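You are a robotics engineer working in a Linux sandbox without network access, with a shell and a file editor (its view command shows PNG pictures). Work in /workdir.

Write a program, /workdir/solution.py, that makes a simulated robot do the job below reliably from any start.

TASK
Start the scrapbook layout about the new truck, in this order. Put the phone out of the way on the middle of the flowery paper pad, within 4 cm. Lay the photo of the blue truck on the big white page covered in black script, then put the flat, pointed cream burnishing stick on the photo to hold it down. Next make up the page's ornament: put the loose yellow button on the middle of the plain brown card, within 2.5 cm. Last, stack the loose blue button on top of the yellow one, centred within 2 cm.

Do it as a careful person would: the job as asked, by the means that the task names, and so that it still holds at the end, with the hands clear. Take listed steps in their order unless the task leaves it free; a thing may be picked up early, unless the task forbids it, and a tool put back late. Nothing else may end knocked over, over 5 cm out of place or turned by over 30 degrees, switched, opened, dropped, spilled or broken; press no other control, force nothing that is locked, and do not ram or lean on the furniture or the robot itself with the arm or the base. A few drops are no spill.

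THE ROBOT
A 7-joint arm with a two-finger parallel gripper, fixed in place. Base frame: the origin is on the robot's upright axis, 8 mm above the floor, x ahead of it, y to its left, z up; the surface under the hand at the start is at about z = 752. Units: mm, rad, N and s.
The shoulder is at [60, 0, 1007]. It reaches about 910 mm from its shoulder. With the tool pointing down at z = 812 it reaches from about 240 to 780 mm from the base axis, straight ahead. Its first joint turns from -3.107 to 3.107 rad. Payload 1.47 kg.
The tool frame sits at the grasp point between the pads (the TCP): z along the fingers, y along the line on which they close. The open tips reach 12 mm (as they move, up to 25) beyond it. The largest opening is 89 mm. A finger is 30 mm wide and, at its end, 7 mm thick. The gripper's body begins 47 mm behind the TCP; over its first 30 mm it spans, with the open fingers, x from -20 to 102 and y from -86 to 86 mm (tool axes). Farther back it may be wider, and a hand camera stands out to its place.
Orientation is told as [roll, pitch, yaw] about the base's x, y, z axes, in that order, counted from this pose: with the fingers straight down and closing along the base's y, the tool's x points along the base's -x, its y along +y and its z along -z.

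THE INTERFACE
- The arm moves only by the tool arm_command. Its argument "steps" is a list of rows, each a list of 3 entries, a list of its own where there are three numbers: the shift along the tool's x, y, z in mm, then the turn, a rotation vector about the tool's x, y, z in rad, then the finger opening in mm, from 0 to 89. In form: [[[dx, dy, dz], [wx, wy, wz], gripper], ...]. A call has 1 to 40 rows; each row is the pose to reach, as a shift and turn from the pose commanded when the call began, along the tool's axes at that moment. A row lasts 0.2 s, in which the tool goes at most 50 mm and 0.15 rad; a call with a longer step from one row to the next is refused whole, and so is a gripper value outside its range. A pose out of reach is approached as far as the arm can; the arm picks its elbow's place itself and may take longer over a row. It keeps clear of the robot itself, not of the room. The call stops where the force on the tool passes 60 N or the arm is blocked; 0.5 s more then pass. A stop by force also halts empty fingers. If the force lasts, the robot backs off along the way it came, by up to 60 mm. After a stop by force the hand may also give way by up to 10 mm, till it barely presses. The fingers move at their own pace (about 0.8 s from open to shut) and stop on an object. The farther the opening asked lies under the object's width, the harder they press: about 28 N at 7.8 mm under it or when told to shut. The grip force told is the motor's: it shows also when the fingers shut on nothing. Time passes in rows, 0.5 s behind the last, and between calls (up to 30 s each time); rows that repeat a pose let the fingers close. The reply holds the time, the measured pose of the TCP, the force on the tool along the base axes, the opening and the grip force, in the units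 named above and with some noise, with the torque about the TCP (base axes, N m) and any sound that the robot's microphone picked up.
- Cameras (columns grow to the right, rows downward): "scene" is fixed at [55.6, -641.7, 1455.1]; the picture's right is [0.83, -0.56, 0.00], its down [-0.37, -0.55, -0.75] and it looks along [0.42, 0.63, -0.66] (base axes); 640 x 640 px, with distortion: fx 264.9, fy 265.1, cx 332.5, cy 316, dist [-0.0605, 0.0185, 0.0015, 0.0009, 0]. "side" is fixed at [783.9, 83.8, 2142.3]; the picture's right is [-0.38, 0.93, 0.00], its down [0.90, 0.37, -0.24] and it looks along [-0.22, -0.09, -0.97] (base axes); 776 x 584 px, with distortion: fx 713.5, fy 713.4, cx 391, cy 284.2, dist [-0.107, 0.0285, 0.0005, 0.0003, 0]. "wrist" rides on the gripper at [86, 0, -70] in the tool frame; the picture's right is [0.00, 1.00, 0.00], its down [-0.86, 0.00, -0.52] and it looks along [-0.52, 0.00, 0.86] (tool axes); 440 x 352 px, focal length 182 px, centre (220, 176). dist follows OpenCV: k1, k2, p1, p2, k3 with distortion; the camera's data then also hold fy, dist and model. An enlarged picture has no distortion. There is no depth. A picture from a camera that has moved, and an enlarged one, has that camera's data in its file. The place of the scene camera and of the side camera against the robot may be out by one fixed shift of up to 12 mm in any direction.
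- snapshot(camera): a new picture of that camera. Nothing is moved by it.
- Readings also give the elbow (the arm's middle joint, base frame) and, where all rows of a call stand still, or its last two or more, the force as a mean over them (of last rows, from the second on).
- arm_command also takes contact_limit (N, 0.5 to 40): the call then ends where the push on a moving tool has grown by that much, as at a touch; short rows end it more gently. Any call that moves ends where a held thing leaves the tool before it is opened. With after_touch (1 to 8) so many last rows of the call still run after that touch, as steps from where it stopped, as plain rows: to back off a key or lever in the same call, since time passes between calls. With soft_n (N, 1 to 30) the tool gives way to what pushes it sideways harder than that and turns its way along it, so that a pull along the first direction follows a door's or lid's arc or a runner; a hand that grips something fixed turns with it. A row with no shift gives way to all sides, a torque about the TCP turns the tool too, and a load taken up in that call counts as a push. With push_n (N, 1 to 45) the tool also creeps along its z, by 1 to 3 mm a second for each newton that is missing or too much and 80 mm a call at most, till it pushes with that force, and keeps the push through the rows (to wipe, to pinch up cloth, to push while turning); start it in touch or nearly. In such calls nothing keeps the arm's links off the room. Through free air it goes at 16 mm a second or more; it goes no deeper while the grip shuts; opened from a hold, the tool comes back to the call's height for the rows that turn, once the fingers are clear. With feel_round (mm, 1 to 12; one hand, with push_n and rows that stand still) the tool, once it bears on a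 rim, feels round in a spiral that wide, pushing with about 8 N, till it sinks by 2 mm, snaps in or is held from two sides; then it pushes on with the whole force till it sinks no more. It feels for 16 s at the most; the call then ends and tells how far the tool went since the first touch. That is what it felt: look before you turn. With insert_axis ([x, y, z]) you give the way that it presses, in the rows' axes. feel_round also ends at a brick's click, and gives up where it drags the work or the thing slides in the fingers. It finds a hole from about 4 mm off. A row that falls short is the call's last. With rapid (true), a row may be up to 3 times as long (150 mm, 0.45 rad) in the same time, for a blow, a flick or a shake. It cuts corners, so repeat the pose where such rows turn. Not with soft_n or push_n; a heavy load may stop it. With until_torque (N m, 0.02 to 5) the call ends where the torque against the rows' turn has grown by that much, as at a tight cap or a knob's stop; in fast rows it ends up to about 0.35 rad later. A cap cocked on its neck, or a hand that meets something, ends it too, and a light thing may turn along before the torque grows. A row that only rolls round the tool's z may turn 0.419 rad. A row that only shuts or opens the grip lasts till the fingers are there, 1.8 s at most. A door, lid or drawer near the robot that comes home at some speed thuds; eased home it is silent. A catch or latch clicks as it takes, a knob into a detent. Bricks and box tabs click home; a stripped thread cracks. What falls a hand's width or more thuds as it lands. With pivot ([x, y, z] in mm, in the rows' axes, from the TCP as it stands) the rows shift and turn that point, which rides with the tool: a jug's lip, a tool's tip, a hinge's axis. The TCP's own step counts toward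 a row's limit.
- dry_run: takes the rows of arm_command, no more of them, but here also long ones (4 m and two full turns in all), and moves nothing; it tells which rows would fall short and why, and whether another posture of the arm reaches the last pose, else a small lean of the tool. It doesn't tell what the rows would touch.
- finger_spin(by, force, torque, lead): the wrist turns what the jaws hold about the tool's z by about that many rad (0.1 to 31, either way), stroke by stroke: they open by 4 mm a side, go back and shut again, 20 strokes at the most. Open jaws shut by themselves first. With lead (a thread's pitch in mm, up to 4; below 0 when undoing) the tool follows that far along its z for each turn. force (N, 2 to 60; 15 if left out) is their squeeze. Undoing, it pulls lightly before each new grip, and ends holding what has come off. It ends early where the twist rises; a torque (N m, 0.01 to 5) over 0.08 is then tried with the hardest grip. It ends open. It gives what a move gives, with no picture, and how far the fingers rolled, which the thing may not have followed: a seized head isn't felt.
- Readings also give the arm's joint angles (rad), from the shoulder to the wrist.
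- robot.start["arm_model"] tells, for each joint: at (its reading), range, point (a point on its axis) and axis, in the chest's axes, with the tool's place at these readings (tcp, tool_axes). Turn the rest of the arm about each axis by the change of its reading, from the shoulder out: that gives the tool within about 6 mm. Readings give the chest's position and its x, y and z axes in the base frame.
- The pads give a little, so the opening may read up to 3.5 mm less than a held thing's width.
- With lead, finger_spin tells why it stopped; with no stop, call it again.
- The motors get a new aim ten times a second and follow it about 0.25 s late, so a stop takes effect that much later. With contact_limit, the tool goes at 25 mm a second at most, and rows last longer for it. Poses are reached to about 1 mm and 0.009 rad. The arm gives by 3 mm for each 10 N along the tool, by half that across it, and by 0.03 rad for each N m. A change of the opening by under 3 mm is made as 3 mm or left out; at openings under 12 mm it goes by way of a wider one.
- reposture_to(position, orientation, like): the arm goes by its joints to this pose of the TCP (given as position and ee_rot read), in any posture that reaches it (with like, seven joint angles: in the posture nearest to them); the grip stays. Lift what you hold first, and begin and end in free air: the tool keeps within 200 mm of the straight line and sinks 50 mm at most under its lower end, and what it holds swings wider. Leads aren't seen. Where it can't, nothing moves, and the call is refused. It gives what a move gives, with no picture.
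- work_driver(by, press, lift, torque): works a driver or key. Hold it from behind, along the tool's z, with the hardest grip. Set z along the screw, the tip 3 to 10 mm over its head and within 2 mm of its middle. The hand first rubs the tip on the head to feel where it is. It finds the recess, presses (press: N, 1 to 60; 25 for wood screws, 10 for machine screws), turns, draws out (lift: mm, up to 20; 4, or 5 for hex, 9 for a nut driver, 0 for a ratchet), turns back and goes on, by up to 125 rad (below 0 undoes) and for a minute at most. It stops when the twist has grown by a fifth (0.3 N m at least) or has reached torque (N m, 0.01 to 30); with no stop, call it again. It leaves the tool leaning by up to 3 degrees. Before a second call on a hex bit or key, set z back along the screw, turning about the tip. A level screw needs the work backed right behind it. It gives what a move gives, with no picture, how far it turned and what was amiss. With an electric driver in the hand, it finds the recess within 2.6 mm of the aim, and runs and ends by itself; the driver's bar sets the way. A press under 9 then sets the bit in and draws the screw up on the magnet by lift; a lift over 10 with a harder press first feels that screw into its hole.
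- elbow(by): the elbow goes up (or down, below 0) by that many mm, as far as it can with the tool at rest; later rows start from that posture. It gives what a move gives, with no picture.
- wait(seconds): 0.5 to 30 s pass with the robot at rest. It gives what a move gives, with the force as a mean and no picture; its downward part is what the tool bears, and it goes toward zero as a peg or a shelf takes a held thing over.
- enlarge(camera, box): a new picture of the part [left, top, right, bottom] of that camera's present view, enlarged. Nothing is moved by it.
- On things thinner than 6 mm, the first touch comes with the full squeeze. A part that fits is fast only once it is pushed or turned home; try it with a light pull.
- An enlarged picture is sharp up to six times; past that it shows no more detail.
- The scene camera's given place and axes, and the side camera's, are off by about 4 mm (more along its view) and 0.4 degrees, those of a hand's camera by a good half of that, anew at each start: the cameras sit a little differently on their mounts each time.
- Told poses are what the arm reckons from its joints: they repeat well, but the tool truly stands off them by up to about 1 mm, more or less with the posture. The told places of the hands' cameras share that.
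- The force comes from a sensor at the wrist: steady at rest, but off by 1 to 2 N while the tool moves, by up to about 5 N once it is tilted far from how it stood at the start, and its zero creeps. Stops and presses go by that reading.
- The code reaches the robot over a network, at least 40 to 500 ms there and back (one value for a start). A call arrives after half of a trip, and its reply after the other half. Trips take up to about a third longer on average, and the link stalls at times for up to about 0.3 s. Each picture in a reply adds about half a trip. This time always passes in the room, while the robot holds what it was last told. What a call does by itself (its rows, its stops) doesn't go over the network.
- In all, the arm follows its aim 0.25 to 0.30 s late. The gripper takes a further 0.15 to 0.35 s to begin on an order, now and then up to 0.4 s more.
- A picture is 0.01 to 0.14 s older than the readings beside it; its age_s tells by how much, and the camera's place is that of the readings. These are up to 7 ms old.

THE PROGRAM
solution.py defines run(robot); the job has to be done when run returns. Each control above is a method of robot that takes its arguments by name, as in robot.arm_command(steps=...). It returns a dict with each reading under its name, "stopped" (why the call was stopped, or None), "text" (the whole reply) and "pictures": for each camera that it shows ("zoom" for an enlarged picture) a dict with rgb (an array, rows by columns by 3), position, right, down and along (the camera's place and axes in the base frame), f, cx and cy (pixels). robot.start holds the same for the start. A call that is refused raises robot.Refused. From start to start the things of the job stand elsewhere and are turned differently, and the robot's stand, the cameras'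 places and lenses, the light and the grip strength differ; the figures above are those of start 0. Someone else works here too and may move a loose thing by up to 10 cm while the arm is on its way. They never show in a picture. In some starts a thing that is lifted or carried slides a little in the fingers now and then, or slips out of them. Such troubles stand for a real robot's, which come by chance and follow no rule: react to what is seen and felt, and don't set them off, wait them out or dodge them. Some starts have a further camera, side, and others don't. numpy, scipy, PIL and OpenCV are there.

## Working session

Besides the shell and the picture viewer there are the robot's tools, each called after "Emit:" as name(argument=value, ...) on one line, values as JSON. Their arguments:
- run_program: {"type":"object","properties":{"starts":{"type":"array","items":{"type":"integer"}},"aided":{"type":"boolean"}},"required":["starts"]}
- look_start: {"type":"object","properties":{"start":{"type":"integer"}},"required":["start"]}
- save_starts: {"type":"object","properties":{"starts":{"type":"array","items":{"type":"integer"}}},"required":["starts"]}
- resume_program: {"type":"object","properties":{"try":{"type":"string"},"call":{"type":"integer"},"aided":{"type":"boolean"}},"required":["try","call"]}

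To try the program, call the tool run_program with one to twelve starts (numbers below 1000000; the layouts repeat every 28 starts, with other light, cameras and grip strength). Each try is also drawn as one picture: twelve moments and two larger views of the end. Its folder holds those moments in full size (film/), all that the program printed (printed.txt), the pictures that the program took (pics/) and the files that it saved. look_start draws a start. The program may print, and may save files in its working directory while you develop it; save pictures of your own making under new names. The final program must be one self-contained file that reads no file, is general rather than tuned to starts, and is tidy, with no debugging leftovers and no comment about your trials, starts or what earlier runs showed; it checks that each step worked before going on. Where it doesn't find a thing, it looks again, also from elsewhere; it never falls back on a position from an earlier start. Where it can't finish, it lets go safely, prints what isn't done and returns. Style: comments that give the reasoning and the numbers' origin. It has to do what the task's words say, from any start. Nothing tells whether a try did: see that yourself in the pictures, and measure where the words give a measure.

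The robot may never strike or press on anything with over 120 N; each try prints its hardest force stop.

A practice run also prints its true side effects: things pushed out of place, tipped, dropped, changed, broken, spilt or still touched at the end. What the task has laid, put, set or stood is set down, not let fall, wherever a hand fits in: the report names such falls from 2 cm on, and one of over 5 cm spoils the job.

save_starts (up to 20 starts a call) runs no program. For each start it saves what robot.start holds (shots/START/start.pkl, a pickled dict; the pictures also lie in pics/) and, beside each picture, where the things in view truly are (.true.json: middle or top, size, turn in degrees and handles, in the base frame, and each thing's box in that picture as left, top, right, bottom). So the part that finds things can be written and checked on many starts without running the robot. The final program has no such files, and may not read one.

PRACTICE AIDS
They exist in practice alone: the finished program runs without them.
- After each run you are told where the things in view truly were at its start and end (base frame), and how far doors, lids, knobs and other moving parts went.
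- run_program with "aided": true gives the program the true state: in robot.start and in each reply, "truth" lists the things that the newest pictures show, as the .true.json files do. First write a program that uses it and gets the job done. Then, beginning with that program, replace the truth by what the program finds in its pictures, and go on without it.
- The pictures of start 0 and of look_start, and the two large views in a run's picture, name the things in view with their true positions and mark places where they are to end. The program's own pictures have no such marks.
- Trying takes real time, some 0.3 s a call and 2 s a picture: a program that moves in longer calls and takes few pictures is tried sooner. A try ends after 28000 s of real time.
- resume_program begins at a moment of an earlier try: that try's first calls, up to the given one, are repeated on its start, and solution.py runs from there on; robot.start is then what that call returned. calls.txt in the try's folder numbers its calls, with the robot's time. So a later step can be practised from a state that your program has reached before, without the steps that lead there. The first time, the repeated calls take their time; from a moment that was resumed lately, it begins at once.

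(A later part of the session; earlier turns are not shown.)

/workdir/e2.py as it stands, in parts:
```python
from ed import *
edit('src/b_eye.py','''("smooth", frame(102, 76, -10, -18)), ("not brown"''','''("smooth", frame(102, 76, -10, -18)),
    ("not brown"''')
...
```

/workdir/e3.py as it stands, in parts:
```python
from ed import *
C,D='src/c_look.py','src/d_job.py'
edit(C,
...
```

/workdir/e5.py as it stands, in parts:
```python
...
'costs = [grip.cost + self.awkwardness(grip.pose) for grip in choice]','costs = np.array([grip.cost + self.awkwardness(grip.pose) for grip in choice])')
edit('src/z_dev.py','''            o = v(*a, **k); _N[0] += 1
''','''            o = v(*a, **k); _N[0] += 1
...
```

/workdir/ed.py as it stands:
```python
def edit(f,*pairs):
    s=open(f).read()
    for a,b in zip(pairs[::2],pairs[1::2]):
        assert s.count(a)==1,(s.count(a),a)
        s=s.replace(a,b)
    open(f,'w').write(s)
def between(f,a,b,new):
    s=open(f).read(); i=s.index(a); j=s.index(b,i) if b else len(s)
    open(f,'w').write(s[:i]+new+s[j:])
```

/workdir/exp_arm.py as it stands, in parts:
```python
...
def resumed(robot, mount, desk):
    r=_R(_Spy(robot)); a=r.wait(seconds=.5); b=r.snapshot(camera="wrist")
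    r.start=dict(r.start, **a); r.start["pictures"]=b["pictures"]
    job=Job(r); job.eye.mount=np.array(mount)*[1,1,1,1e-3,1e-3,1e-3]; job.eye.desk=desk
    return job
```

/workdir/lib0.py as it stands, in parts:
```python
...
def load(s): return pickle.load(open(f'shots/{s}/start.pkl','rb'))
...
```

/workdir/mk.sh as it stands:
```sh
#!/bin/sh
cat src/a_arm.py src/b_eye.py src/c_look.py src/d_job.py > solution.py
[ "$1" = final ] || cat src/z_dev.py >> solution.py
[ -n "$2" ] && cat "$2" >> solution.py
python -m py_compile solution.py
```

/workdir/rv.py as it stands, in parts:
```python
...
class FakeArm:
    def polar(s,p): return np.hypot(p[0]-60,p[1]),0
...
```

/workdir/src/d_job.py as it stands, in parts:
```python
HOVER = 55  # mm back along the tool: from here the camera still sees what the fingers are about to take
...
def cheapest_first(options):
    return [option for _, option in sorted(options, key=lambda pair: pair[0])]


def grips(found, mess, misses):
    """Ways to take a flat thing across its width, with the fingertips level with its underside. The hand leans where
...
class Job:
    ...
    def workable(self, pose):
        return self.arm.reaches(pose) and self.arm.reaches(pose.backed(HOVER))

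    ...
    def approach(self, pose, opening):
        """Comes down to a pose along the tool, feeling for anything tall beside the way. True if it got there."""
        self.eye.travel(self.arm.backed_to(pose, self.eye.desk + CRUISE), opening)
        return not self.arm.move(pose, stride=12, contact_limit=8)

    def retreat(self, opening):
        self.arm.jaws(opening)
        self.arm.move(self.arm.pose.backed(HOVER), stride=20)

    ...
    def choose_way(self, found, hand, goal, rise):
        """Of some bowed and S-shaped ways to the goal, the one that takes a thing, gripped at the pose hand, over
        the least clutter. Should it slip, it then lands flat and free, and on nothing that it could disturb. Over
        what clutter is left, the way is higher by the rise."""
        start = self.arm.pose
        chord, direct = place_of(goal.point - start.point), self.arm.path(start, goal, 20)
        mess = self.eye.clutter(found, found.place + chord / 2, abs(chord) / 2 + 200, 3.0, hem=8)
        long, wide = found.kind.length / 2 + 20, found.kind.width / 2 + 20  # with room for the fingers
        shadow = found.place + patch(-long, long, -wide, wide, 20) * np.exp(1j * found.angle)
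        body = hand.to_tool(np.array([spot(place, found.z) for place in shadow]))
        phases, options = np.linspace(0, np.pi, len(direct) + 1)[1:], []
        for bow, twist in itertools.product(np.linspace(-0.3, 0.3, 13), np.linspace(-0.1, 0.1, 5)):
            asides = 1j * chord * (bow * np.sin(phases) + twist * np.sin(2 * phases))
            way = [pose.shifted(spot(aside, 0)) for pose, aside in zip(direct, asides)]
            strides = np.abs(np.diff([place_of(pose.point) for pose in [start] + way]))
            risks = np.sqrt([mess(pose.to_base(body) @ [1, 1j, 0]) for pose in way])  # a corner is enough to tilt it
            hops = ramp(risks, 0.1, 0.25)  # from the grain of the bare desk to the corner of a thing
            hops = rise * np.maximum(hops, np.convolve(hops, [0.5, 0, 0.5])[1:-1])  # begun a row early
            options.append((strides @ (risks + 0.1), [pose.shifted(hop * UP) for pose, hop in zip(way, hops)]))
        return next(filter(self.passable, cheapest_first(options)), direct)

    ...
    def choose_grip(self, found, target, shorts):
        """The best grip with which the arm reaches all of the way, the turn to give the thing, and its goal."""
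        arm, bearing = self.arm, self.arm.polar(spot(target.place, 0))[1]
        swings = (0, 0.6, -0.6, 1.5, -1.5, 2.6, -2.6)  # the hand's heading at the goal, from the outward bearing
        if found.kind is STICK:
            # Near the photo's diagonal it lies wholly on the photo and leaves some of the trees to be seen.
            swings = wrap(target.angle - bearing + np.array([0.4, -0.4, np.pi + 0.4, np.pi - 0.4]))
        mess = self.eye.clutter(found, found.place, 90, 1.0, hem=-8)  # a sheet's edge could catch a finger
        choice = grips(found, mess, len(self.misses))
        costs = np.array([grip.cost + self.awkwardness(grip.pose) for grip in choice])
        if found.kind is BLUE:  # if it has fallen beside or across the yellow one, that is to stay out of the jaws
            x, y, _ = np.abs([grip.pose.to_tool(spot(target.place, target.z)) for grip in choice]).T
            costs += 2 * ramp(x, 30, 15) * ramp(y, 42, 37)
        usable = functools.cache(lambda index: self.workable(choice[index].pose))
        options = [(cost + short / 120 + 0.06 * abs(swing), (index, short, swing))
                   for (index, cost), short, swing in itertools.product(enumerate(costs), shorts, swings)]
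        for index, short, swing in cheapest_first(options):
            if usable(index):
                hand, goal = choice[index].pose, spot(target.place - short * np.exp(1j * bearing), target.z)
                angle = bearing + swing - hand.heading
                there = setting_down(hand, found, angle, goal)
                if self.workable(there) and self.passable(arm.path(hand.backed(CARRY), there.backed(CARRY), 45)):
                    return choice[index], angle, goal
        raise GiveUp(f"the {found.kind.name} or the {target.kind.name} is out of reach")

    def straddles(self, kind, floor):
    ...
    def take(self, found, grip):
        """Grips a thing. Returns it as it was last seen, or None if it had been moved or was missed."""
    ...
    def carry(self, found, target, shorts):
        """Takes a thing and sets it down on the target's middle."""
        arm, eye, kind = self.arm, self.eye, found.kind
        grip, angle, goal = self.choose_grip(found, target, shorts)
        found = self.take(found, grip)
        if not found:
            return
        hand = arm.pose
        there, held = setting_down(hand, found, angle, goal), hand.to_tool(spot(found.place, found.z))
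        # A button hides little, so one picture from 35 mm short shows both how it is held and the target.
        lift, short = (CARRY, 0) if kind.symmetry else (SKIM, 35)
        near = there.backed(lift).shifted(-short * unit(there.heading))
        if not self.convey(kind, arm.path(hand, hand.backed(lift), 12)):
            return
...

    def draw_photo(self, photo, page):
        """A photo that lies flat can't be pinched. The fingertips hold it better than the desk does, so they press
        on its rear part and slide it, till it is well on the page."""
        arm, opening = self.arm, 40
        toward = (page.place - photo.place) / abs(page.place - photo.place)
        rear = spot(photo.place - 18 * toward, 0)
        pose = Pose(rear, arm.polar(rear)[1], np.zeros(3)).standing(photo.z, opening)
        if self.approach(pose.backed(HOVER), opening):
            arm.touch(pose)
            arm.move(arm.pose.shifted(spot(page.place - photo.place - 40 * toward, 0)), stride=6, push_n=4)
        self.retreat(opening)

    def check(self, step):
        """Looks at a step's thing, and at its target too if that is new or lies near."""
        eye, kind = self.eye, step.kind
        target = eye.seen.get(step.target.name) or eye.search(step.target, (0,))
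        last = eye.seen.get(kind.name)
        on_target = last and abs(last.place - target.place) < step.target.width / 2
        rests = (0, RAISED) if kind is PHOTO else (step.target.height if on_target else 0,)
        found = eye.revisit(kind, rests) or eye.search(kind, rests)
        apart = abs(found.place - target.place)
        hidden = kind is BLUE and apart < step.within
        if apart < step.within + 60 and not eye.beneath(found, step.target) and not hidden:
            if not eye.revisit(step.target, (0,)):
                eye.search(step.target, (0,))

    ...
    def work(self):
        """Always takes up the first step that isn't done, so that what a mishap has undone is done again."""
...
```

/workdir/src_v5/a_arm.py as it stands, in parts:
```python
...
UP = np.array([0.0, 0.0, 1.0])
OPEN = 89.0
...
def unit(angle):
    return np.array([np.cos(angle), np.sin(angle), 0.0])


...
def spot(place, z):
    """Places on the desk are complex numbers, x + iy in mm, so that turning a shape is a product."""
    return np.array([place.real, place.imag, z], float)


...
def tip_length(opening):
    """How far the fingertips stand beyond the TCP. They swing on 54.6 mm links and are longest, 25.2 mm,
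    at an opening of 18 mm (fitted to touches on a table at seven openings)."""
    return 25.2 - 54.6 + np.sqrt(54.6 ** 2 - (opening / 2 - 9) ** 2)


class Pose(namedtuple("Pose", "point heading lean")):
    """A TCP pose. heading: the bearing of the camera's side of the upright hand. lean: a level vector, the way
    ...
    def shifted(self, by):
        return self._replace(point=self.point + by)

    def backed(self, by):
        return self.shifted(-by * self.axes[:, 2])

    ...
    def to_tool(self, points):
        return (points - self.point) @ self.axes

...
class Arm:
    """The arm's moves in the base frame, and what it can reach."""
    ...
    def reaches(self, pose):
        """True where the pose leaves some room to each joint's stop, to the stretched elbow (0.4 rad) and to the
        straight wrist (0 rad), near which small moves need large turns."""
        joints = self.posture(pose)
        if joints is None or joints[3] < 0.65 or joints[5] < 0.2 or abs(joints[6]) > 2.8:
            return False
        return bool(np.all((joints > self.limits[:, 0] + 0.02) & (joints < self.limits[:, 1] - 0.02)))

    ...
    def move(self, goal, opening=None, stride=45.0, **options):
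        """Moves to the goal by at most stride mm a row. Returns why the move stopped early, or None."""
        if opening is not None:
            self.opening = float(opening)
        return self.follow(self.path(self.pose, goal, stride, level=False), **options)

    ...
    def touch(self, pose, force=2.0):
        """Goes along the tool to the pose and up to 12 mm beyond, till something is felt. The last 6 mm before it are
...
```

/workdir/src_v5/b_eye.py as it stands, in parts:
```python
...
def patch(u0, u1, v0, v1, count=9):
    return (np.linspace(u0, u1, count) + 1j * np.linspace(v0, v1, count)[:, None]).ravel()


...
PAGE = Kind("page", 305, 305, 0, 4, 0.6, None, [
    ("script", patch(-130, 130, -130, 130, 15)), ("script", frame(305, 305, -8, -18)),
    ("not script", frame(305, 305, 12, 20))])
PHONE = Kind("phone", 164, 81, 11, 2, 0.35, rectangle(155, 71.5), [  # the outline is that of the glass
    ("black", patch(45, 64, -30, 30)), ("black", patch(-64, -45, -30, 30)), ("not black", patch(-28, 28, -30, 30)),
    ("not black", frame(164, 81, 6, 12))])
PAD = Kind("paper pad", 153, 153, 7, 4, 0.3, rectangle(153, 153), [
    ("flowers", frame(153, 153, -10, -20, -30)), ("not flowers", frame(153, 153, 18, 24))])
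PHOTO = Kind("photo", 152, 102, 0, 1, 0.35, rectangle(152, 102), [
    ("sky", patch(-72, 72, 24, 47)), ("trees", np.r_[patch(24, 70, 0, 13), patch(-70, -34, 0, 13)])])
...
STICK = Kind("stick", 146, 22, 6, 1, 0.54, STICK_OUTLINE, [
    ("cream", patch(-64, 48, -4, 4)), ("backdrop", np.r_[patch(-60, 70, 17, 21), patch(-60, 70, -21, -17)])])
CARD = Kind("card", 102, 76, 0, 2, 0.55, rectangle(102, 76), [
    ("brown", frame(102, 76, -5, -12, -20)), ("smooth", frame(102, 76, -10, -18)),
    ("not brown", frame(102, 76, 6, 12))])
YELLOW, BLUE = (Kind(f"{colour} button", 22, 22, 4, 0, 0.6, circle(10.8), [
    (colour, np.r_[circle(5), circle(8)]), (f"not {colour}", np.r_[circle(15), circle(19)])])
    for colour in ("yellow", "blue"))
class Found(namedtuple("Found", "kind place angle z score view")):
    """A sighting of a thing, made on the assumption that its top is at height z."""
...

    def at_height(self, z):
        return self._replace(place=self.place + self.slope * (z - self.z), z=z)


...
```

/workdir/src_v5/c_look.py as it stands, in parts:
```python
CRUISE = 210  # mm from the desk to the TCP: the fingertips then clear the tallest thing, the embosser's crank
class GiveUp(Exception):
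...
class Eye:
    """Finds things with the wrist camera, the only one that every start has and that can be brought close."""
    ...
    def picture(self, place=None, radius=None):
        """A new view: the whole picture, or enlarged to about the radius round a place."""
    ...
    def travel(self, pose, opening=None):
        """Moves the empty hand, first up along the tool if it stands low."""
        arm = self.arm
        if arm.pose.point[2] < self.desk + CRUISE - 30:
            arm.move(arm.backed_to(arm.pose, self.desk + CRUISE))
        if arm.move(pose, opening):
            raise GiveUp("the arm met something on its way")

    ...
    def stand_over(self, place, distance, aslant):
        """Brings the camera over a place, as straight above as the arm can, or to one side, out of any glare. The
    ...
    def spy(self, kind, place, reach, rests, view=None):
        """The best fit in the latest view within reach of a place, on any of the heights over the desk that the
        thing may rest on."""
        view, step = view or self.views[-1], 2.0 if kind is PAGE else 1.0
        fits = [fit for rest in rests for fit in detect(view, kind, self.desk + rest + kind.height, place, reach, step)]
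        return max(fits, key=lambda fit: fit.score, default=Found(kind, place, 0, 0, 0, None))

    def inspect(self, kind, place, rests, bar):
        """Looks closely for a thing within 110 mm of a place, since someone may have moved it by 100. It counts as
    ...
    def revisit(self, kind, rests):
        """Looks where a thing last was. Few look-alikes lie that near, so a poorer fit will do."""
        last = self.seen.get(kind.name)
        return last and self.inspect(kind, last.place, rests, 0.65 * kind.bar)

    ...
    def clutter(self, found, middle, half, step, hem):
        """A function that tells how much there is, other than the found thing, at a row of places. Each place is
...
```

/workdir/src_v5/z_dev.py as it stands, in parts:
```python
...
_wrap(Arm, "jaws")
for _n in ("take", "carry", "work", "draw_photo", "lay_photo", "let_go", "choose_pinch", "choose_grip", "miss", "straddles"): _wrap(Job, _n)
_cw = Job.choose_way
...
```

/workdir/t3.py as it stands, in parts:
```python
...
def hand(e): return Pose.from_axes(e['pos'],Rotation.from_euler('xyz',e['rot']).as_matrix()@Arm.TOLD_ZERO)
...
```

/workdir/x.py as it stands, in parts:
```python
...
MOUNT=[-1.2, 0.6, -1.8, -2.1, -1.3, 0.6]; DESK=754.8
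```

View /workdir/v/y79.png

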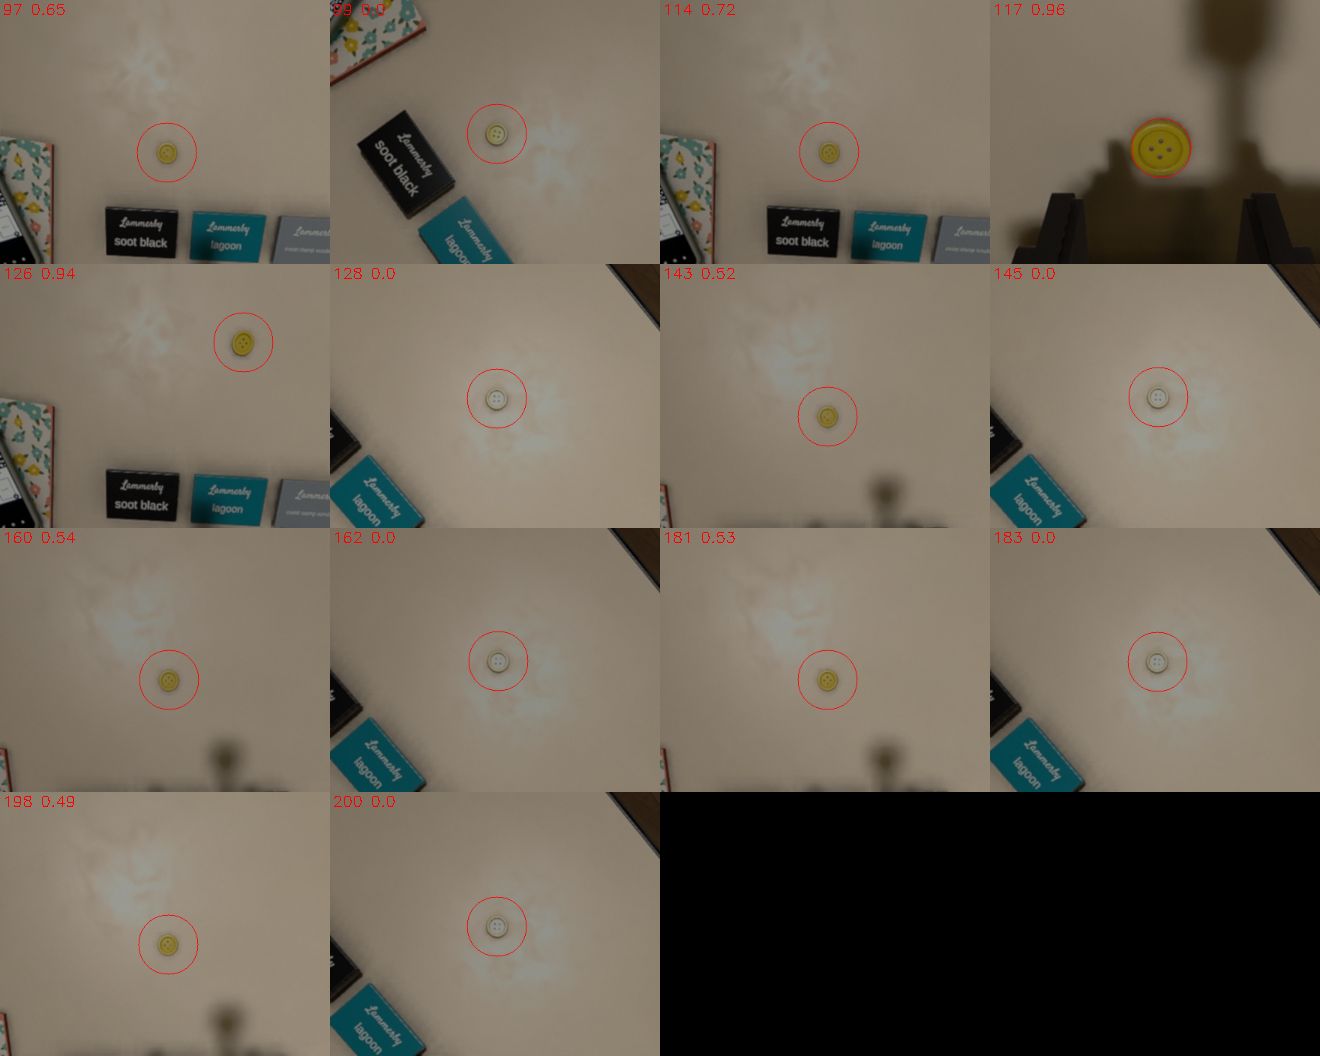

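```bash
cd /workdir && export OMP_NUM_THREADS=1 && cp -r src src_v6 && python - <<'E'
from ed import *
between('src/c_look.py','    def stand_over(','    def spy(','''    def stand_over(self, place, distance, aside):
        """Brings the camera over a place, as straight above as the arm can, but for a share of the distance to one
        side. It looks 0.54 rad back toward the fingers; tilt and lean add up to 0.2 to keep the place clear of them."""
        bearing = self.arm.polar(spot(place, 0))[1]
        for swing, tilt in itertools.product((0, 0.9, -0.9), (0, 0.1, -0.1, 0.2, -0.2, 0.3, -0.3, 0.4, 0.5)):
            outward, left = unit(bearing + swing), unit(bearing + swing + np.pi / 2)
            viewpoint = spot(place, self.desk) + distance * (UP + np.tan(tilt) * outward + aside * left)
            pose = Pose(viewpoint, bearing + swing, (0.2 - tilt) * outward)
            pose = pose.shifted(-pose.axes @ self.lens)
            if self.arm.reaches(pose):
                self.travel(pose, OPEN)
                return True
        return False

''')
between('src/c_look.py','    def inspect(','    def revisit(','''    def inspect(self, kind, place, rests, bar):
        """Looks closely for a thing within 110 mm of a place, since someone may have moved it by 100. It counts as
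        found once two sightings agree, which those of a look-alike at another height don't. A lamp's glare bleaches
        a button within 0.3 rad of its mirror image, so one of three looks 0.45 rad apart is always out of it."""
        best = 0
        for look, aside in enumerate((0, 0.48, -0.48) * 2):
            if look > 2 and best < bar:
                break
            if not self.stand_over(place, 420 if kind is PAGE else CRUISE + 100, aside):
                continue
            self.picture(place, kind.length / 2 + 115)
            fit = self.spy(kind, place, 110, rests)
            if fit.score >= bar and abs(fit.place - place) < 8 + kind.width / 10:
                self.seen[kind.name] = fit
                return fit
            if fit.score >= 0.7 * bar:
                place, best = fit.place, max(best, fit.score)
        return None

''')
E
grep -n "stand_over" src/*.py; awk 'length>120' src/[a-d]*.py
cat > t41.py <<'E'
from rv import *
import pickle
class R: start=pickle.load(open('shots/0/start.pkl','rb'))
job=Job.__new__(Job); job.arm=Arm(R); job.misses=[]
arm=job.arm
for kind in (YELLOW,STICK,PHONE):
  for ang in ((0,) if kind is YELLOW else (0,0.5,1.0,1.57)):
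    out=[]
    for r in (120,140,160,180,200,700,720,740,760,780,800,810,820,830,840,850,870):
        f=Found(kind,complex(60+r,0),ang,755+kind.height,1,None)
        G=sorted(grips(f,lambda p:0,0),key=lambda g:g.cost)
        g=next((g for g in G if job.workable(g.pose)),None)
        out.append(f"{r}:"+('-' if g is None else '%.2f/%.1f'%(np.linalg.norm(g.pose.lean),g.cost)))
    print(kind.name,ang,*out)
e=Eye.__new__(Eye); e.arm=arm; e.desk=755; e.lens=np.array([86,0,-70.]); P=[]; e.travel=lambda p,o:P.append(p)
for r in (130,160,200,250,300,500,700,800,850,900,950):
    o=[]
    for a in (0,.48,-.48):
        ok=e.stand_over(complex(60+r,0),310,a); o.append('h%.1f l%.1f'%(P[-1].heading,np.linalg.norm(P[-1].lean)) if ok else '-')
    print(r,o)
E
python t41.py
```

```text
src/c_look.py:142:    def stand_over(self, place, distance, aside):
src/c_look.py:171:            if not self.stand_over(place, 420 if kind is PAGE else CRUISE + 100, aside):
yellow button 0 120:- 140:0.30/3.1 160:0.30/3.1 180:0.20/2.1 200:0.10/1.1 700:0.00/0.0 720:0.00/0.1 740:0.15/1.6 760:0.22/2.3 780:0.30/3.1 800:- 810:- 820:- 830:- 840:- 850:- 870:-
stick 0 120:0.30/0.4 140:0.30/0.3 160:0.20/0.2 180:0.20/0.2 200:0.10/0.1 700:0.00/0.0 720:0.05/0.1 740:0.10/0.1 760:0.22/0.2 780:0.30/0.3 800:0.38/0.4 810:0.38/0.4 820:0.38/0.5 830:0.38/0.7 840:0.38/0.8 850:0.38/1.0 870:-
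stick 0.5 120:0.30/0.6 140:0.30/0.3 160:0.30/0.3 180:0.15/0.1 200:0.10/0.1 700:0.00/0.0 720:0.05/0.1 740:0.10/0.1 760:0.20/0.2 780:0.30/0.3 800:0.38/0.4 810:0.38/0.5 820:0.38/0.7 830:0.38/0.8 840:0.38/1.0 850:0.39/3.9 870:-
stick 1.0 120:0.38/0.7 140:0.38/0.4 160:0.30/0.3 180:0.20/0.2 200:0.10/0.1 700:0.00/0.0 720:0.05/0.1 740:0.15/0.1 760:0.38/0.4 780:0.38/0.8 800:0.38/2.7 810:0.39/3.9 820:- 830:- 840:- 850:- 870:-
stick 1.57 120:0.39/3.9 140:0.38/1.9 160:0.38/0.8 180:0.38/0.5 200:0.30/0.3 700:0.00/0.0 720:0.03/0.9 740:0.10/2.9 760:- 780:- 800:- 810:- 820:- 830:- 840:- 850:- 870:-
phone 0 120:- 140:0.30/0.3 160:0.30/0.3 180:0.20/0.2 200:0.10/0.1 700:0.00/0.0 720:0.05/0.1 740:0.10/0.1 760:0.22/0.2 780:0.30/0.3 800:0.38/0.4 810:- 820:- 830:- 840:- 850:- 870:-
phone 0.5 120:- 140:0.30/1.7 160:0.30/0.3 180:0.15/0.1 200:0.10/0.1 700:0.00/0.0 720:0.05/0.1 740:0.10/0.1 760:0.20/0.2 780:0.30/0.3 800:0.38/1.8 810:- 820:- 830:- 840:- 850:- 870:-
phone 1.0 120:- 140:0.38/1.8 160:0.30/0.3 180:0.22/0.2 200:0.10/0.1 700:0.00/0.0 720:0.05/0.1 740:0.20/0.2 760:0.38/0.4 780:- 800:- 810:- 820:- 830:- 840:- 850:- 870:-
phone 1.57 120:- 140:- 160:- 180:0.38/1.8 200:0.30/0.3 700:0.00/0.0 720:0.03/1.4 740:- 760:- 780:- 800:- 810:- 820:- 830:- 840:- 850:- 870:-
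130 ['h-0.0 l0.2', 'h-0.0 l0.2', 'h-0.0 l0.2']
160 ['h-0.0 l0.2', 'h-0.0 l0.2', 'h-0.0 l0.2']
200 ['h-0.0 l0.2', 'h-0.0 l0.2', 'h-0.0 l0.2']
250 ['h-0.0 l0.2', 'h-0.0 l0.2', 'h-0.0 l0.2']
300 ['h-0.0 l0.2', 'h-0.0 l0.2', 'h-0.0 l0.2']
500 ['h-0.0 l0.2', 'h-0.0 l0.2', 'h-0.0 l0.2']
700 ['h-0.0 l0.2', 'h-0.0 l0.2', 'h-0.0 l0.2']
800 ['h-0.0 l0.2', 'h-0.0 l0.3', 'h-0.0 l0.3']
850 ['h-0.0 l0.3', 'h-0.0 l0.4', 'h-0.0 l0.4']
900 ['h-0.0 l0.4', 'h-0.0 l0.5', 'h-0.0 l0.5']
950 ['h-0.0 l0.5', 'h0.9 l0.5', 'h-0.9 l0.5']
```

```bash
cd /workdir && export OMP_NUM_THREADS=1 && ls shots/0 shots/0/pics && python - <<'E'
import json,glob,numpy as np,re
N=['phone','paper pad','truck photo','script scrapbook page','paper burnisher','kraft card','button']
for s in range(28):
    T={}
    for f in glob.glob(f'shots/{s}/pics/*.true.json'):
        d=json.load(open(f)); d=d if isinstance(d,list) else d.get('things',d)
        for t in d:
            if t['name'] in N: T[(t['name'],tuple(t['centre']))]=t
    print(s,' | '.join(f"{n[:6]} "+','.join('%d'%np.hypot(t['centre'][0]-60,t['centre'][1]) for (k,_),t in T.items() if k==n) for n in N))
print('mover events')
for d in sorted(glob.glob('runs/*/log.txt')):
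    L=open(d).read().split('\n'); last={}
    for i,l in enumerate(L):
        m=re.match(r'#(\d+) +truth (.*?) \[(.*?)\]',l)
        if not m: continue
        c=np.array(eval(m[3])); P=last.setdefault(m[2],[])
        if P and (m[2]!='button' or len(P)>1):
            dd=[np.linalg.norm((c-p)[:2]) for p in P]; j=int(np.argmin(dd))
            if 25<dd[j]<115 and abs(c[2]-P[j][2])<2.5 and abs(c[2]-P[-1][2])<2.5:
                print(d[5:-8],m[1],m[2],P[j][:2],c[:2],'r %d -> %d'%(np.hypot(P[j][0]-60,P[j][1]),np.hypot(c[0]-60,c[1])),'by %d'%dd[j])
        P.append(c)
print(len(glob.glob('runs/*/log.txt')))
E
```

```text
shots/0:
pics
start.pkl

shots/0/pics:
000_scene.json
000_scene.png
000_scene.true.json
000_side.json
000_side.png
000_side.true.json
000_wrist.json
000_wrist.png
000_wrist.true.json
0 phone 394 | paper  729 | truck  393 | script 424 | paper  222 | kraft  429 | button 625,464
1 phone 468 | paper  736 | truck  445 | script 483 | paper  355 | kraft  457 | button 568,629
2 phone 426 | paper  752 | truck  404 | script 413 | paper  361 | kraft  455 | button 586,498
3 phone 571 | paper  747 | truck  449 | script 484 | paper  402 | kraft  462 | button 610,613
4 phone 506 | paper  620 | truck  340 | script 437 | paper  218 | kraft  324 | button 741,715
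5 phone 602 | paper  754 | truck  462 | script 514 | paper  406 | kraft  455 | button 628,627
6 phone 529 | paper  764 | truck  356 | script 407 | paper  310 | kraft  383 | button 571,427
7 phone 570 | paper  816 | truck  447 | script 526 | paper  289 | kraft  416 | button 538,584
8 phone 518 | paper  633 | truck  360 | script 451 | paper  226 | kraft  343 | button 438,434
9 phone 692 | paper  782 | truck  488 | script 533 | paper  406 | kraft  482 | button 726,727
10 phone 508 | paper  717 | truck  447 | script 546 | paper  509 | kraft  392 | button 729,669
11 phone 598 | paper  806 | truck  473 | script 543 | paper  349 | kraft  443 | button 688,703
12 phone 431 | paper  667 | truck  406 | script 503 | paper  290 | kraft  364 | button 635,481
13 phone 554 | paper  728 | truck  370 | script 445 | paper  236 | kraft  367 | button 329,564
14 phone 521 | paper  744 | truck  450 | script 499 | paper  333 | kraft  450 | button 645,743
15 phone 498 | paper  721 | truck  371 | script 446 | paper  248 | kraft  367 | button 598,731
16 phone 467 | paper  809 | truck  479 | script 568 | paper  362 | kraft  426 | button 724,679
17 phone 644 | paper  745 | truck  469 | script 556 | paper  398 | kraft  422 | button 640,629
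18 phone 615 | paper  770 | truck  390 | script 458 | paper  224 | kraft  386 | button 361,605
19 phone 290 | paper  744 | truck  400 | script 426 | paper  367 | kraft  437 | button 506,410
20 phone 534 | paper  693 | truck  396 | script 446 | paper  347 | kraft  411 | button 560,561
21 phone 558 | paper  734 | truck  374 | script 450 | paper  301 | kraft  367 | button 621,605
22 phone 597 | paper  653 | truck  389 | script 508 | paper  309 | kraft  326 | button 561,546
23 phone 497 | paper  711 | truck  350 | script 412 | paper  313 | kraft  369 | button 735,489
24 phone 534 | paper  635 | truck  357 | script 462 | paper  237 | kraft  324 | button 657,555
25 phone 695 | paper  792 | truck  457 | script 527 | paper  314 | kraft  431 | button 711,648
26 phone 738 | paper  779 | truck  481 | script 568 | paper  371 | kraft  430 | button 575,698
27 phone 540 | paper  710 | truck  385 | script 457 | paper  274 | kraft  380 | button 625,536
mover events
012_start14 108 button [365. 281.] [390. 305.] r 414 -> 449 by 34
012_start23 102 button [273. 256.] [296. 281.] r 333 -> 366 by 33
012_start26 102 button [420. 168.] [447. 180.] r 397 -> 426 by 29
012_start8 129 button [271. 222.] [296. 249.] r 306 -> 343 by 36
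019_start19 108 button [285. 333.] [301. 363.] r 401 -> 435 by 34
019_start2 119 button [280. 357.] [299. 386.] r 419 -> 454 by 34
019_start23 39 phone [721. 185.] [720. 262.] r 686 -> 710 by 77
019_start23 104 button [325. 266.] [273. 254.] r 375 -> 331 by 53
019_start23 106 button [273. 254.] [294. 281.] r 331 -> 365 by 34
019_start23 121 button [533. 125.] [486.  53.] r 489 -> 429 by 85
019_start7 136 button [162. 365.] [171. 399.] r 378 -> 414 by 35
020_start2 3 truck photo [418. 196.] [310. 161.] r 408 -> 297 by 113
020_start2 16 eraser [419. 187.] [484. 179.] r 404 -> 460 by 65
020_start2 17 truck photo [424.  40.] [446. -19.] r 366 -> 386 by 62
020_start2 17 script scrapbook page [ 527. -156.] [ 537. -180.] r 492 -> 509 by 26
022_start1 129 button [342. 311.] [366. 336.] r 419 -> 454 by 34
022_start10 151 button [379. 152.] [406. 165.] r 353 -> 383 by 29
022_start3 103 button [390. 270.] [417. 291.] r 426 -> 460 by 34
022_start4 195 button [366. 191.] [278. 183.] r 360 -> 284 by 88
022_start4 197 button [278. 183.] [304. 205.] r 284 -> 318 by 34
022_start6 130 button [301. 246.] [323. 270.] r 344 -> 376 by 32
022_start9 38 script scrapbook page [ 575. -140.] [ 639. -123.] r 533 -> 591 by 66
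022_start9 39 phone [792. 202.] [779. 284.] r 759 -> 773 by 83
025_start10 16 button [601.  25.] [507.  20.] r 541 -> 447 by 94
025_start10 18 button [507.  20.] [507. -14.] r 447 -> 447 by 34
025_start10 52 button [507. -42.] [506. -76.] r 448 -> 452 by 34
026_start10 16 button [601.  26.] [508.  20.] r 541 -> 448 by 93
026_start10 18 button [508.  20.] [508. -14.] r 448 -> 448 by 34
026_start10 64 button [510. -45.] [506. -78.] r 452 -> 452 by 33
031_start11 105 button [421. 195.] [449. 210.] r 410 -> 442 by 31
031_start12 41 phone [695.  72.] [710. 149.] r 639 -> 666 by 78
031_start12 99 button [695.  -7.] [616. -50.] r 635 -> 558 by 89
031_start12 120 button [333. 182.] [363. 201.] r 328 -> 363 by 35
031_start13 41 phone [756. 103.] [759. 192.] r 703 -> 724 by 89
031_start13 106 button [309. 222.] [334. 244.] r 333 -> 366 by 33
031_start15 105 button [324. 203.] [350. 224.] r 333 -> 366 by 33
031_start9 105 button [403. 283.] [433. 307.] r 444 -> 483 by 38
032_start16 41 phone [441. 672.] [424. 699.] r 772 -> 788 by 31
032_start16 106 button [137. 385.] [144. 417.] r 392 -> 425 by 32
032_start18 78 paper burnisher [281.  38.] [273. -14.] r 224 -> 213 by 52
032_start20 102 button [337. 254.] [363. 277.] r 375 -> 410 by 34
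032_start21 107 button [339. 187.] [354. 208.] r 335 -> 360 by 25
033_start22 241 button [334. 118.] [363. 136.] r 298 -> 332 by 34
033_start25 196 button [406. 196.] [433. 212.] r 397 -> 429 by 31
033_start25 216 button [549. 137.] [524. 162.] r 507 -> 491 by 35
033_start27 118 paper burnisher [433. -22.] [454. -76.] r 373 -> 401 by 57
033_start27 215 button [430. 209.] [484. 163.] r 424 -> 454 by 70
035_start10 155 paper burnisher [483. -62.] [505. -45.] r 427 -> 447 by 27
035_start10 190 paper burnisher [483. -62.] [467. -41.] r 427 -> 409 by 26
036_start32 136 paper burnisher [345. -72.] [ 386. -129.] r 293 -> 350 by 70
036_start42 161 paper burnisher [443.   5.] [474. -23.] r 383 -> 414 by 41
036_start42 230 button [704. -48.] [660.  48.] r 645 -> 601 by 105
036_start42 286 button [364. 281.] [390. 305.] r 413 -> 449 by 35
036_start42 319 button [560. 176.] [640. 249.] r 530 -> 631 by 108
036_start42 353 button [511. 215.] [510. 281.] r 499 -> 530 by 66
038_start32 58 phone [560. -54.] [594.   8.] r 502 -> 534 by 70
038_start32 219 button [492.  58.] [425.  86.] r 435 -> 374 by 72
038_start32 239 button [281. 186.] [307. 208.] r 288 -> 322 by 34
038_start32 259 button [650. -22.] [595.  -5.] r 590 -> 535 by 57
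038_start32 277 button [494.  55.] [530.  32.] r 437 -> 471 by 42
038_start43 58 phone [578. -70.] [641.  18.] r 522 -> 581 by 108
038_start43 144 paper burnisher [335.  -6.] [338. -54.] r 275 -> 283 by 48
038_start43 219 button [393. 126.] [350. 135.] r 356 -> 319 by 43
038_start43 239 button [321. 204.] [350. 223.] r 331 -> 365 by 34
038_start51 227 button [271. 261.] [294. 287.] r 335 -> 370 by 34
038_start51 247 button [433. 217.] [448. 143.] r 431 -> 413 by 75
039_start56 105 button [326. 295.] [348. 316.] r 397 -> 427 by 30
039_start58 77 paper burnisher [303. 268.] [308. 181.] r 361 -> 307 by 87
039_start58 119 button [280. 357.] [301. 387.] r 419 -> 455 by 36
039_start61 137 button [387. 265.] [414. 286.] r 420 -> 455 by 34
039_start63 41 phone [540. 596.] [553. 627.] r 765 -> 797 by 33
039_start63 122 button [163. 368.] [173. 403.] r 382 -> 418 by 36
039_start64 132 button [270. 223.] [295. 248.] r 306 -> 341 by 35
039_start70 41 phone [724. 237.] [741. 285.] r 705 -> 738 by 50
040_start58 121 button [282. 357.] [299. 385.] r 420 -> 453 by 32
040_start71 77 paper burnisher [303.  52.] [329. -28.] r 248 -> 270 by 84
040_start71 119 button [321. 203.] [350. 222.] r 330 -> 365 by 34
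040_start79 41 phone [665. 209.] [722. 260.] r 640 -> 711 by 76
040_start79 106 button [319. 252.] [273. 256.] r 361 -> 333 by 46
040_start79 108 button [273. 256.] [296. 283.] r 333 -> 368 by 35
045_start57 119 button [344. 312.] [368. 338.] r 421 -> 457 by 35
045_start59 105 button [391. 270.] [418. 291.] r 427 -> 461 by 34
045_start60 130 button [321. 112.] [280. 184.] r 284 -> 286 by 82
045_start60 132 button [280. 184.] [307. 208.] r 286 -> 322 by 36
045_start62 118 button [304. 251.] [328. 274.] r 350 -> 383 by 33
045_start79 41 phone [666. 210.] [722. 261.] r 641 -> 711 by 75
045_start79 118 button [793.  62.] [864.  -3.] r 735 -> 804 by 96
70
```

```bash
cd /workdir && export OMP_NUM_THREADS=1 && python - <<'E'
from ed import *
f='src/d_job.py'
between(f,'    def draw_photo(','    def check(','''    def slide(self, found, place, shift, opening):
        """Presses on a thing's top at a place and slides it: the fingertips hold it better than the desk does. Where
        the hand has to lean to get there, it presses with their low edge."""
        arm, bearing = self.arm, self.arm.polar(spot(place, 0))[1]
        for lean in (0, 0.3, 0.45, 0.6, 0.75):
            pose = Pose(spot(place, found.z), bearing, lean * unit(bearing))
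            pose = pose.shifted(pose.axes @ [15 * np.sign(lean), 0, -tip_length(opening)])
            if self.workable(pose):
                break
        else:
            raise GiveUp(f"the {found.kind.name} is out of reach")
        if self.approach(pose.backed(HOVER), opening):
            arm.touch(pose)
            arm.move(arm.pose.shifted(spot(shift, 0)), stride=4, push_n=4)
        self.retreat(opening)

    def draw_near(self, found):
        """Slides a thing that lies too far out to be gripped 4 cm toward the robot, the way that is clearest."""
        radius, bearing = self.arm.polar(spot(found.place, 0))
        if radius < 700:  # this far the upright hand reaches
            raise GiveUp(f"the arm has no way to take the {found.kind.name} to its place")
        mess = self.eye.clutter(found, found.place, 160, 2.0, hem=-8)
        ways = [(aside, -40 * np.exp(1j * (bearing + aside))) for aside in np.linspace(-0.9, 0.9, 7)]
        options = [(mess(found.shadow(10) + shift) + abs(aside) / 20, shift) for aside, shift in ways]
        self.slide(found, found.place, cheapest_first(options)[0], 0)

    def draw_photo(self, photo, page):
        """A photo that lies flat can't be pinched, so it is slid by its rear part, till it is well on the page."""
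        toward = (page.place - photo.place) / abs(page.place - photo.place)
        self.slide(photo, photo.place - 18 * toward, page.place - photo.place - 40 * toward, 40)

''')
edit(f,'''        raise GiveUp(f"the {found.kind.name} or the {target.kind.name} is out of reach")
''','''        return None
''',
'''        """The best grip with which the arm reaches all of the way, the turn to give the thing, and its goal."""''',
'''        """The best grip with which the arm reaches all of the way, the thing's turn and its goal; or None."""''',
'''        grip, angle, goal = self.choose_grip(found, target, shorts)
        found = self.take(found, grip)
''','''        choice = self.choose_grip(found, target, shorts)
        if not choice:
            return self.draw_near(found)
        grip, angle, goal = choice
        found = self.take(found, grip)
''',
'''        long, wide = found.kind.length / 2 + 20, found.kind.width / 2 + 20  # with room for the fingers
        shadow = found.place + patch(-long, long, -wide, wide, 20) * np.exp(1j * found.angle)
        body = hand.to_tool(np.array([spot(place, found.z) for place in shadow]))
''','''        body = hand.to_tool(np.array([spot(place, found.z) for place in found.shadow(20)]))  # with the fingers
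''')
edit('src/b_eye.py','''    def at_height(self, z):''','''    def shadow(self, margin):
        """A grid of places under it and out to a margin round it."""
        long, wide = self.kind.length / 2 + margin, self.kind.width / 2 + margin
        return self.place + patch(-long, long, -wide, wide, 20) * np.exp(1j * self.angle)

    def at_height(self, z):''')
edit('src/z_dev.py','"straddles")','"straddles", "slide")')
E
awk 'length>120' src/[a-d]*.py; cat mkx.py; cat x1.py; sed -n 120,127p runs/045_start79/calls.txt | cut -c1-150
```

```text
from rv import *
m,z=info('runs/'+sys.argv[1]); open('x.py','w').write(open('exp_arm.py').read()+open('x1.py').read()+f"MOUNT={list(map(float,m*[1,1,1,1e3,1e3,1e3]))}; DESK={z}\n")
os.system('./mk.sh dev x.py')

def run(robot):
    job=resumed(robot,MOUNT,DESK); arm,eye=job.arm,job.eye; arm.opening=38.0
    job.retreat(38)
    for k,p,a in ((PAGE,438-167j,.05),(PAD,722+262j,0),(PHONE,721+261j,.4),(PHOTO,439-172j,0),(STICK,440-170j,2.76),(CARD,297+284j,.07),(YELLOW,297+284j,0),(BLUE,273+257j,0)):
        eye.seen[k.name]=Found(k,p,a,eye.desk+k.height,1,None)
    def state():
        y,b=[t for t in job.eye.robot.snapshot(camera="wrist")["truth"] if t["name"]=="button"][:2]
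        return f"d{abs(place_of(y['centre'])-place_of(b['centre'])):.1f} z{y['centre'][2]:.0f},{b['centre'][2]:.0f} t{y['tilt']},{b['tilt']} y{place_of(y['centre']):.0f}"
    job.work()
    for i,d in enumerate(OFFS):
        y=eye.seen[YELLOW.name]
        # lift the blue one off the stack and let it fall a little off the middle
        P=Pose(spot(eye.seen[BLUE.name].place,0),.9,np.zeros(3)).standing(eye.desk+3.6,22)
        job.approach(P.backed(30),38); arm.move(P,stride=5); arm.jaws(18.5); arm.move(P.backed(4)); arm.move(P.backed(4).shifted(d*unit(i*2.2))); arm.jaws(38); arm.move(arm.pose.backed(55))
        s0=state(); job.attempts.clear(); eye.expect(BLUE,y.place); _say("CASE",d)
        try: job.work(); job.eye.beneath(eye.seen[BLUE.name],CARD)
        except GiveUp as e: print(e)
        try: print(d,s0,'->',state(),sum(job.attempts.values()))
        except Exception as e: print(d,s0,e)
OFFS=(9,11,13,16,19,24)
120 325.2 s arm_command
121 327.4 s arm_command
122 329.5 s arm_command
123 331.2 s arm_command
124 332.5 s arm_command
125 334.8 s arm_command
126 335.1 s enlarge
127 339.1 s arm_command
```

```bash
cd /workdir && export OMP_NUM_THREADS=1 && cat exp_arm.py && cat > x1.py <<'E'

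def run(robot):
    job=resumed(robot,MOUNT,DESK); arm,eye=job.arm,job.eye; arm.opening=38.0
    for k,p,a in ((PAGE,439-167j,.03),(PAD,722+262j,0),(PHONE,721+261j,.4),(PHOTO,441-170j,0),(STICK,441-168j,2.8),(CARD,297+284j,.07),(YELLOW,793+63j,0)):
        eye.seen[k.name]=Found(k,p,a,eye.desk+k.height,1,None)
    job.work()
    print(job.attempts)
E
python mkx.py 045_start79
```

```text
class _R:
    def __init__(s, r): s._r=r; s.start=dict({'arm_model': {'at': [0.79954, -0.52936, -0.01012, 2.57087, -0.00611, 1.10183, -2.34729], 'range': [[-3.05433, 3.05433], [-2.02458, 2.05949], [-3.05433, 3.05433], [-0.05236, 3.15905], [-3.05433, 3.05433], [-1.65806, 3.10669], [-3.05433, 3.05433]], 'point': [[60.0, 0.0, 0.0], [60.0, 0.0, 0.0], [-43.1, -106.1, 252.9], [-11.2, -74.0, 279.4], [227.9, 168.3, 193.2], [227.9, 168.3, 193.2], [281.1, 222.4, 96.1]], 'axis': [[0.0, 0.0, 1.0], [-0.717, 0.6971, 0.0], [-0.352, -0.3621, 0.8631], [-0.7109, 0.7033, 0.0051], [0.6252, 0.6353, -0.4534], [-0.7129, 0.7013, -0.0004], [-0.0009, -0.0015, -1.0]], 'slides': [False, False, False, False, False, False, False], 'tcp': [281.0, 222.1, -53.7], 'tool_axes': [[-1.0, 0.0008, 0.0009], [0.0008, 1.0, -0.0015], [-0.0009, -0.0015, -1.0]]}, 'chest axes': [[1.0, 0.0, 0.0], [0.0, 1.0, 0.0], [0.0, 0.0, 1.0]], 'chest position': [0.1, 0.0, 1006.9]}, **r.start)
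    def __getattr__(s,n): return getattr(s._r,n)
def truth(arm, name, near):
    return min((t for t in arm.reply["truth"] if t["name"]==name), key=lambda t: abs(place_of(t["centre"])-near))
def rel(arm, t):
    p=arm.pose; return np.round(p.axes.T@(np.array(t["centre"])-p.point),1).tolist()

def resumed(robot, mount, desk):
    r=_R(_Spy(robot)); a=r.wait(seconds=.5); b=r.snapshot(camera="wrist")
    r.start=dict(r.start, **a); r.start["pictures"]=b["pictures"]
    job=Job(r); job.eye.mount=np.array(mount)*[1,1,1,1e-3,1e-3,1e-3]; job.eye.desk=desk
    return job
```

Emit:
resume_program(try="045_start79", call=123, aided=true)

```text
start 79: the program ran to its end; ended at 495 s after 75 calls; force stops 0; side effects: none; picture: runs/046_start79/film.png
truly, at the start (base frame, mm): phone middle [477.0, -271.0, 760.0], turned -51.0 degrees; paper pad middle [722.0, 262.0, 758.0], turned 176.0 degrees; truck photo middle [402.0, 77.0, 766.0], its own corners [[326.0, 127.0, 765.0], [326.0, 26.0, 765.0], [479.0, 26.0, 765.0], [478.0, 128.0, 765.0]], 100% lying open; script scrapbook page middle [438.0, -164.0, 755.0], its own corners [[281.0, -16.0, 755.0], [290.0, -321.0, 755.0], [595.0, -312.0, 755.0], [585.0, -7.0, 755.0]], 100% lying open; paper burnisher middle [209.0, 276.0, 757.0], turned 90.0 degrees; button middle [793.0, 62.0, 756.0], turned 42.0 degrees; kraft card middle [297.0, 284.0, 755.0], its own corners [[244.0, 318.0, 755.0], [249.0, 242.0, 755.0], [351.0, 250.0, 755.0], [345.0, 326.0, 755.0]], 100% lying open; button middle [533.0, 125.0, 756.0], turned -39.0 degrees; embossing crank middle [483.0, 448.0, 878.0], turned to 0.0 degrees (shut 0.0, open 1440.0); road trip stamp middle [243.0, 459.0, 767.0], turned -82.0 degrees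; pink dotted paper middle [461.0, 257.0, 755.0], its own corners [[375.0, 323.0, 755.0], [395.0, 172.0, 755.0], [546.0, 192.0, 755.0], [527.0, 343.0, 755.0]], 100% lying open; green sprig paper middle [467.0, 265.0, 755.0], its own corners [[387.0, 338.0, 755.0], [394.0, 186.0, 755.0], [546.0, 193.0, 755.0], [540.0, 345.0, 755.0]], 100% lying open; yellow check paper middle [472.0, 274.0, 755.0], its own corners [[400.0, 353.0, 755.0], [393.0, 201.0, 755.0], [545.0, 194.0, 755.0], [552.0, 346.0, 755.0]], 100% lying open; love it stamp middle [241.0, 521.0, 767.0], turned -88.0 degrees; embossing folder's lid middle [374.0, 551.0, 792.0], turned to -0.0 degrees (shut 0.0, open 110.0); embossing folder middle [378.0, 551.0, 787.0], slid to 0.0 (shut 0.0, open 200.0)
truly, at the end (base frame, mm): phone middle [721.0, 261.0, 767.0], turned -69.0 degrees; paper pad middle [722.0, 262.0, 758.0], turned 176.0 degrees; truck photo middle [440.0, -170.0, 755.0], its own corners [[363.0, -121.0, 755.0], [365.0, -223.0, 755.0], [518.0, -219.0, 755.0], [515.0, -117.0, 755.0]], 100% lying open; script scrapbook page middle [438.0, -164.0, 755.0], its own corners [[281.0, -16.0, 755.0], [291.0, -321.0, 755.0], [595.0, -311.0, 755.0], [586.0, -7.0, 755.0]], 100% lying open; paper burnisher middle [441.0, -168.0, 758.0], turned -20.0 degrees; button middle [299.0, 283.0, 757.0], turned 133.0 degrees; kraft card middle [299.0, 284.0, 755.0], its own corners [[245.0, 317.0, 755.0], [252.0, 242.0, 755.0], [354.0, 251.0, 755.0], [346.0, 327.0, 755.0]], 100% lying open; button middle [298.0, 282.0, 760.0], turned -3.0 degrees; eraser middle [402.0, 77.0, 760.0], turned 1.0 degrees; pink dotted paper middle [461.0, 257.0, 755.0], its own corners [[375.0, 323.0, 755.0], [395.0, 172.0, 755.0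], [546.0, 192.0, 755.0], [527.0, 343.0, 755.0]], 100% lying open; green sprig paper middle [467.0, 265.0, 755.0], its own corners [[387.0, 338.0, 755.0], [394.0, 186.0, 755.0], [546.0, 193.0, 755.0], [540.0, 345.0, 755.0]], 100% lying open; road trip stamp middle [243.0, 459.0, 767.0], turned -82.0 degrees; yellow check paper middle [472.0, 274.0, 755.0], its own corners [[400.0, 353.0, 755.0], [393.0, 201.0, 755.0], [545.0, 194.0, 755.0], [552.0, 346.0, 755.0]], 100% lying open; embossing crank middle [483.0, 448.0, 878.0], turned to 0.0 degrees (shut 0.0, open 1440.0); love it stamp middle [241.0, 521.0, 767.0], turned -88.0 degrees; embossing folder's lid middle [374.0, 551.0, 792.0], turned to -0.0 degrees (shut 0.0, open 110.0)
truly, parts that move: embossing crank turns from 0 (shut) to 1440 (open) degrees: 0 at the start, 0 to 0 on the way, 0 at the end; embossing folder's lid turns from 0 (shut) to 110 (open) degrees: -0 at the start, -0 to -0 on the way, -0 at the end; embossing folder slides from 0 (shut) to 200 (open) mm: 0 at the start, 0 to 0 on the way, 0 at the end; paper pad's cover turns from 0 (shut) to 180 (open) degrees: -0 at the start, -0 to -0 on the way, -0 at the end; punch lever turns from 0 (shut) to 12 (open) degrees: -0 at the start, -0 to -0 on the way, -0 at the end; phone side key slides from 0 (shut) to 1 (open) mm: -0 at the start, -0 to -0 on the way, -0 at the end
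Counter({'put the yellow button on the card': 2, 'stack the blue button on the yellow one': 1})
```

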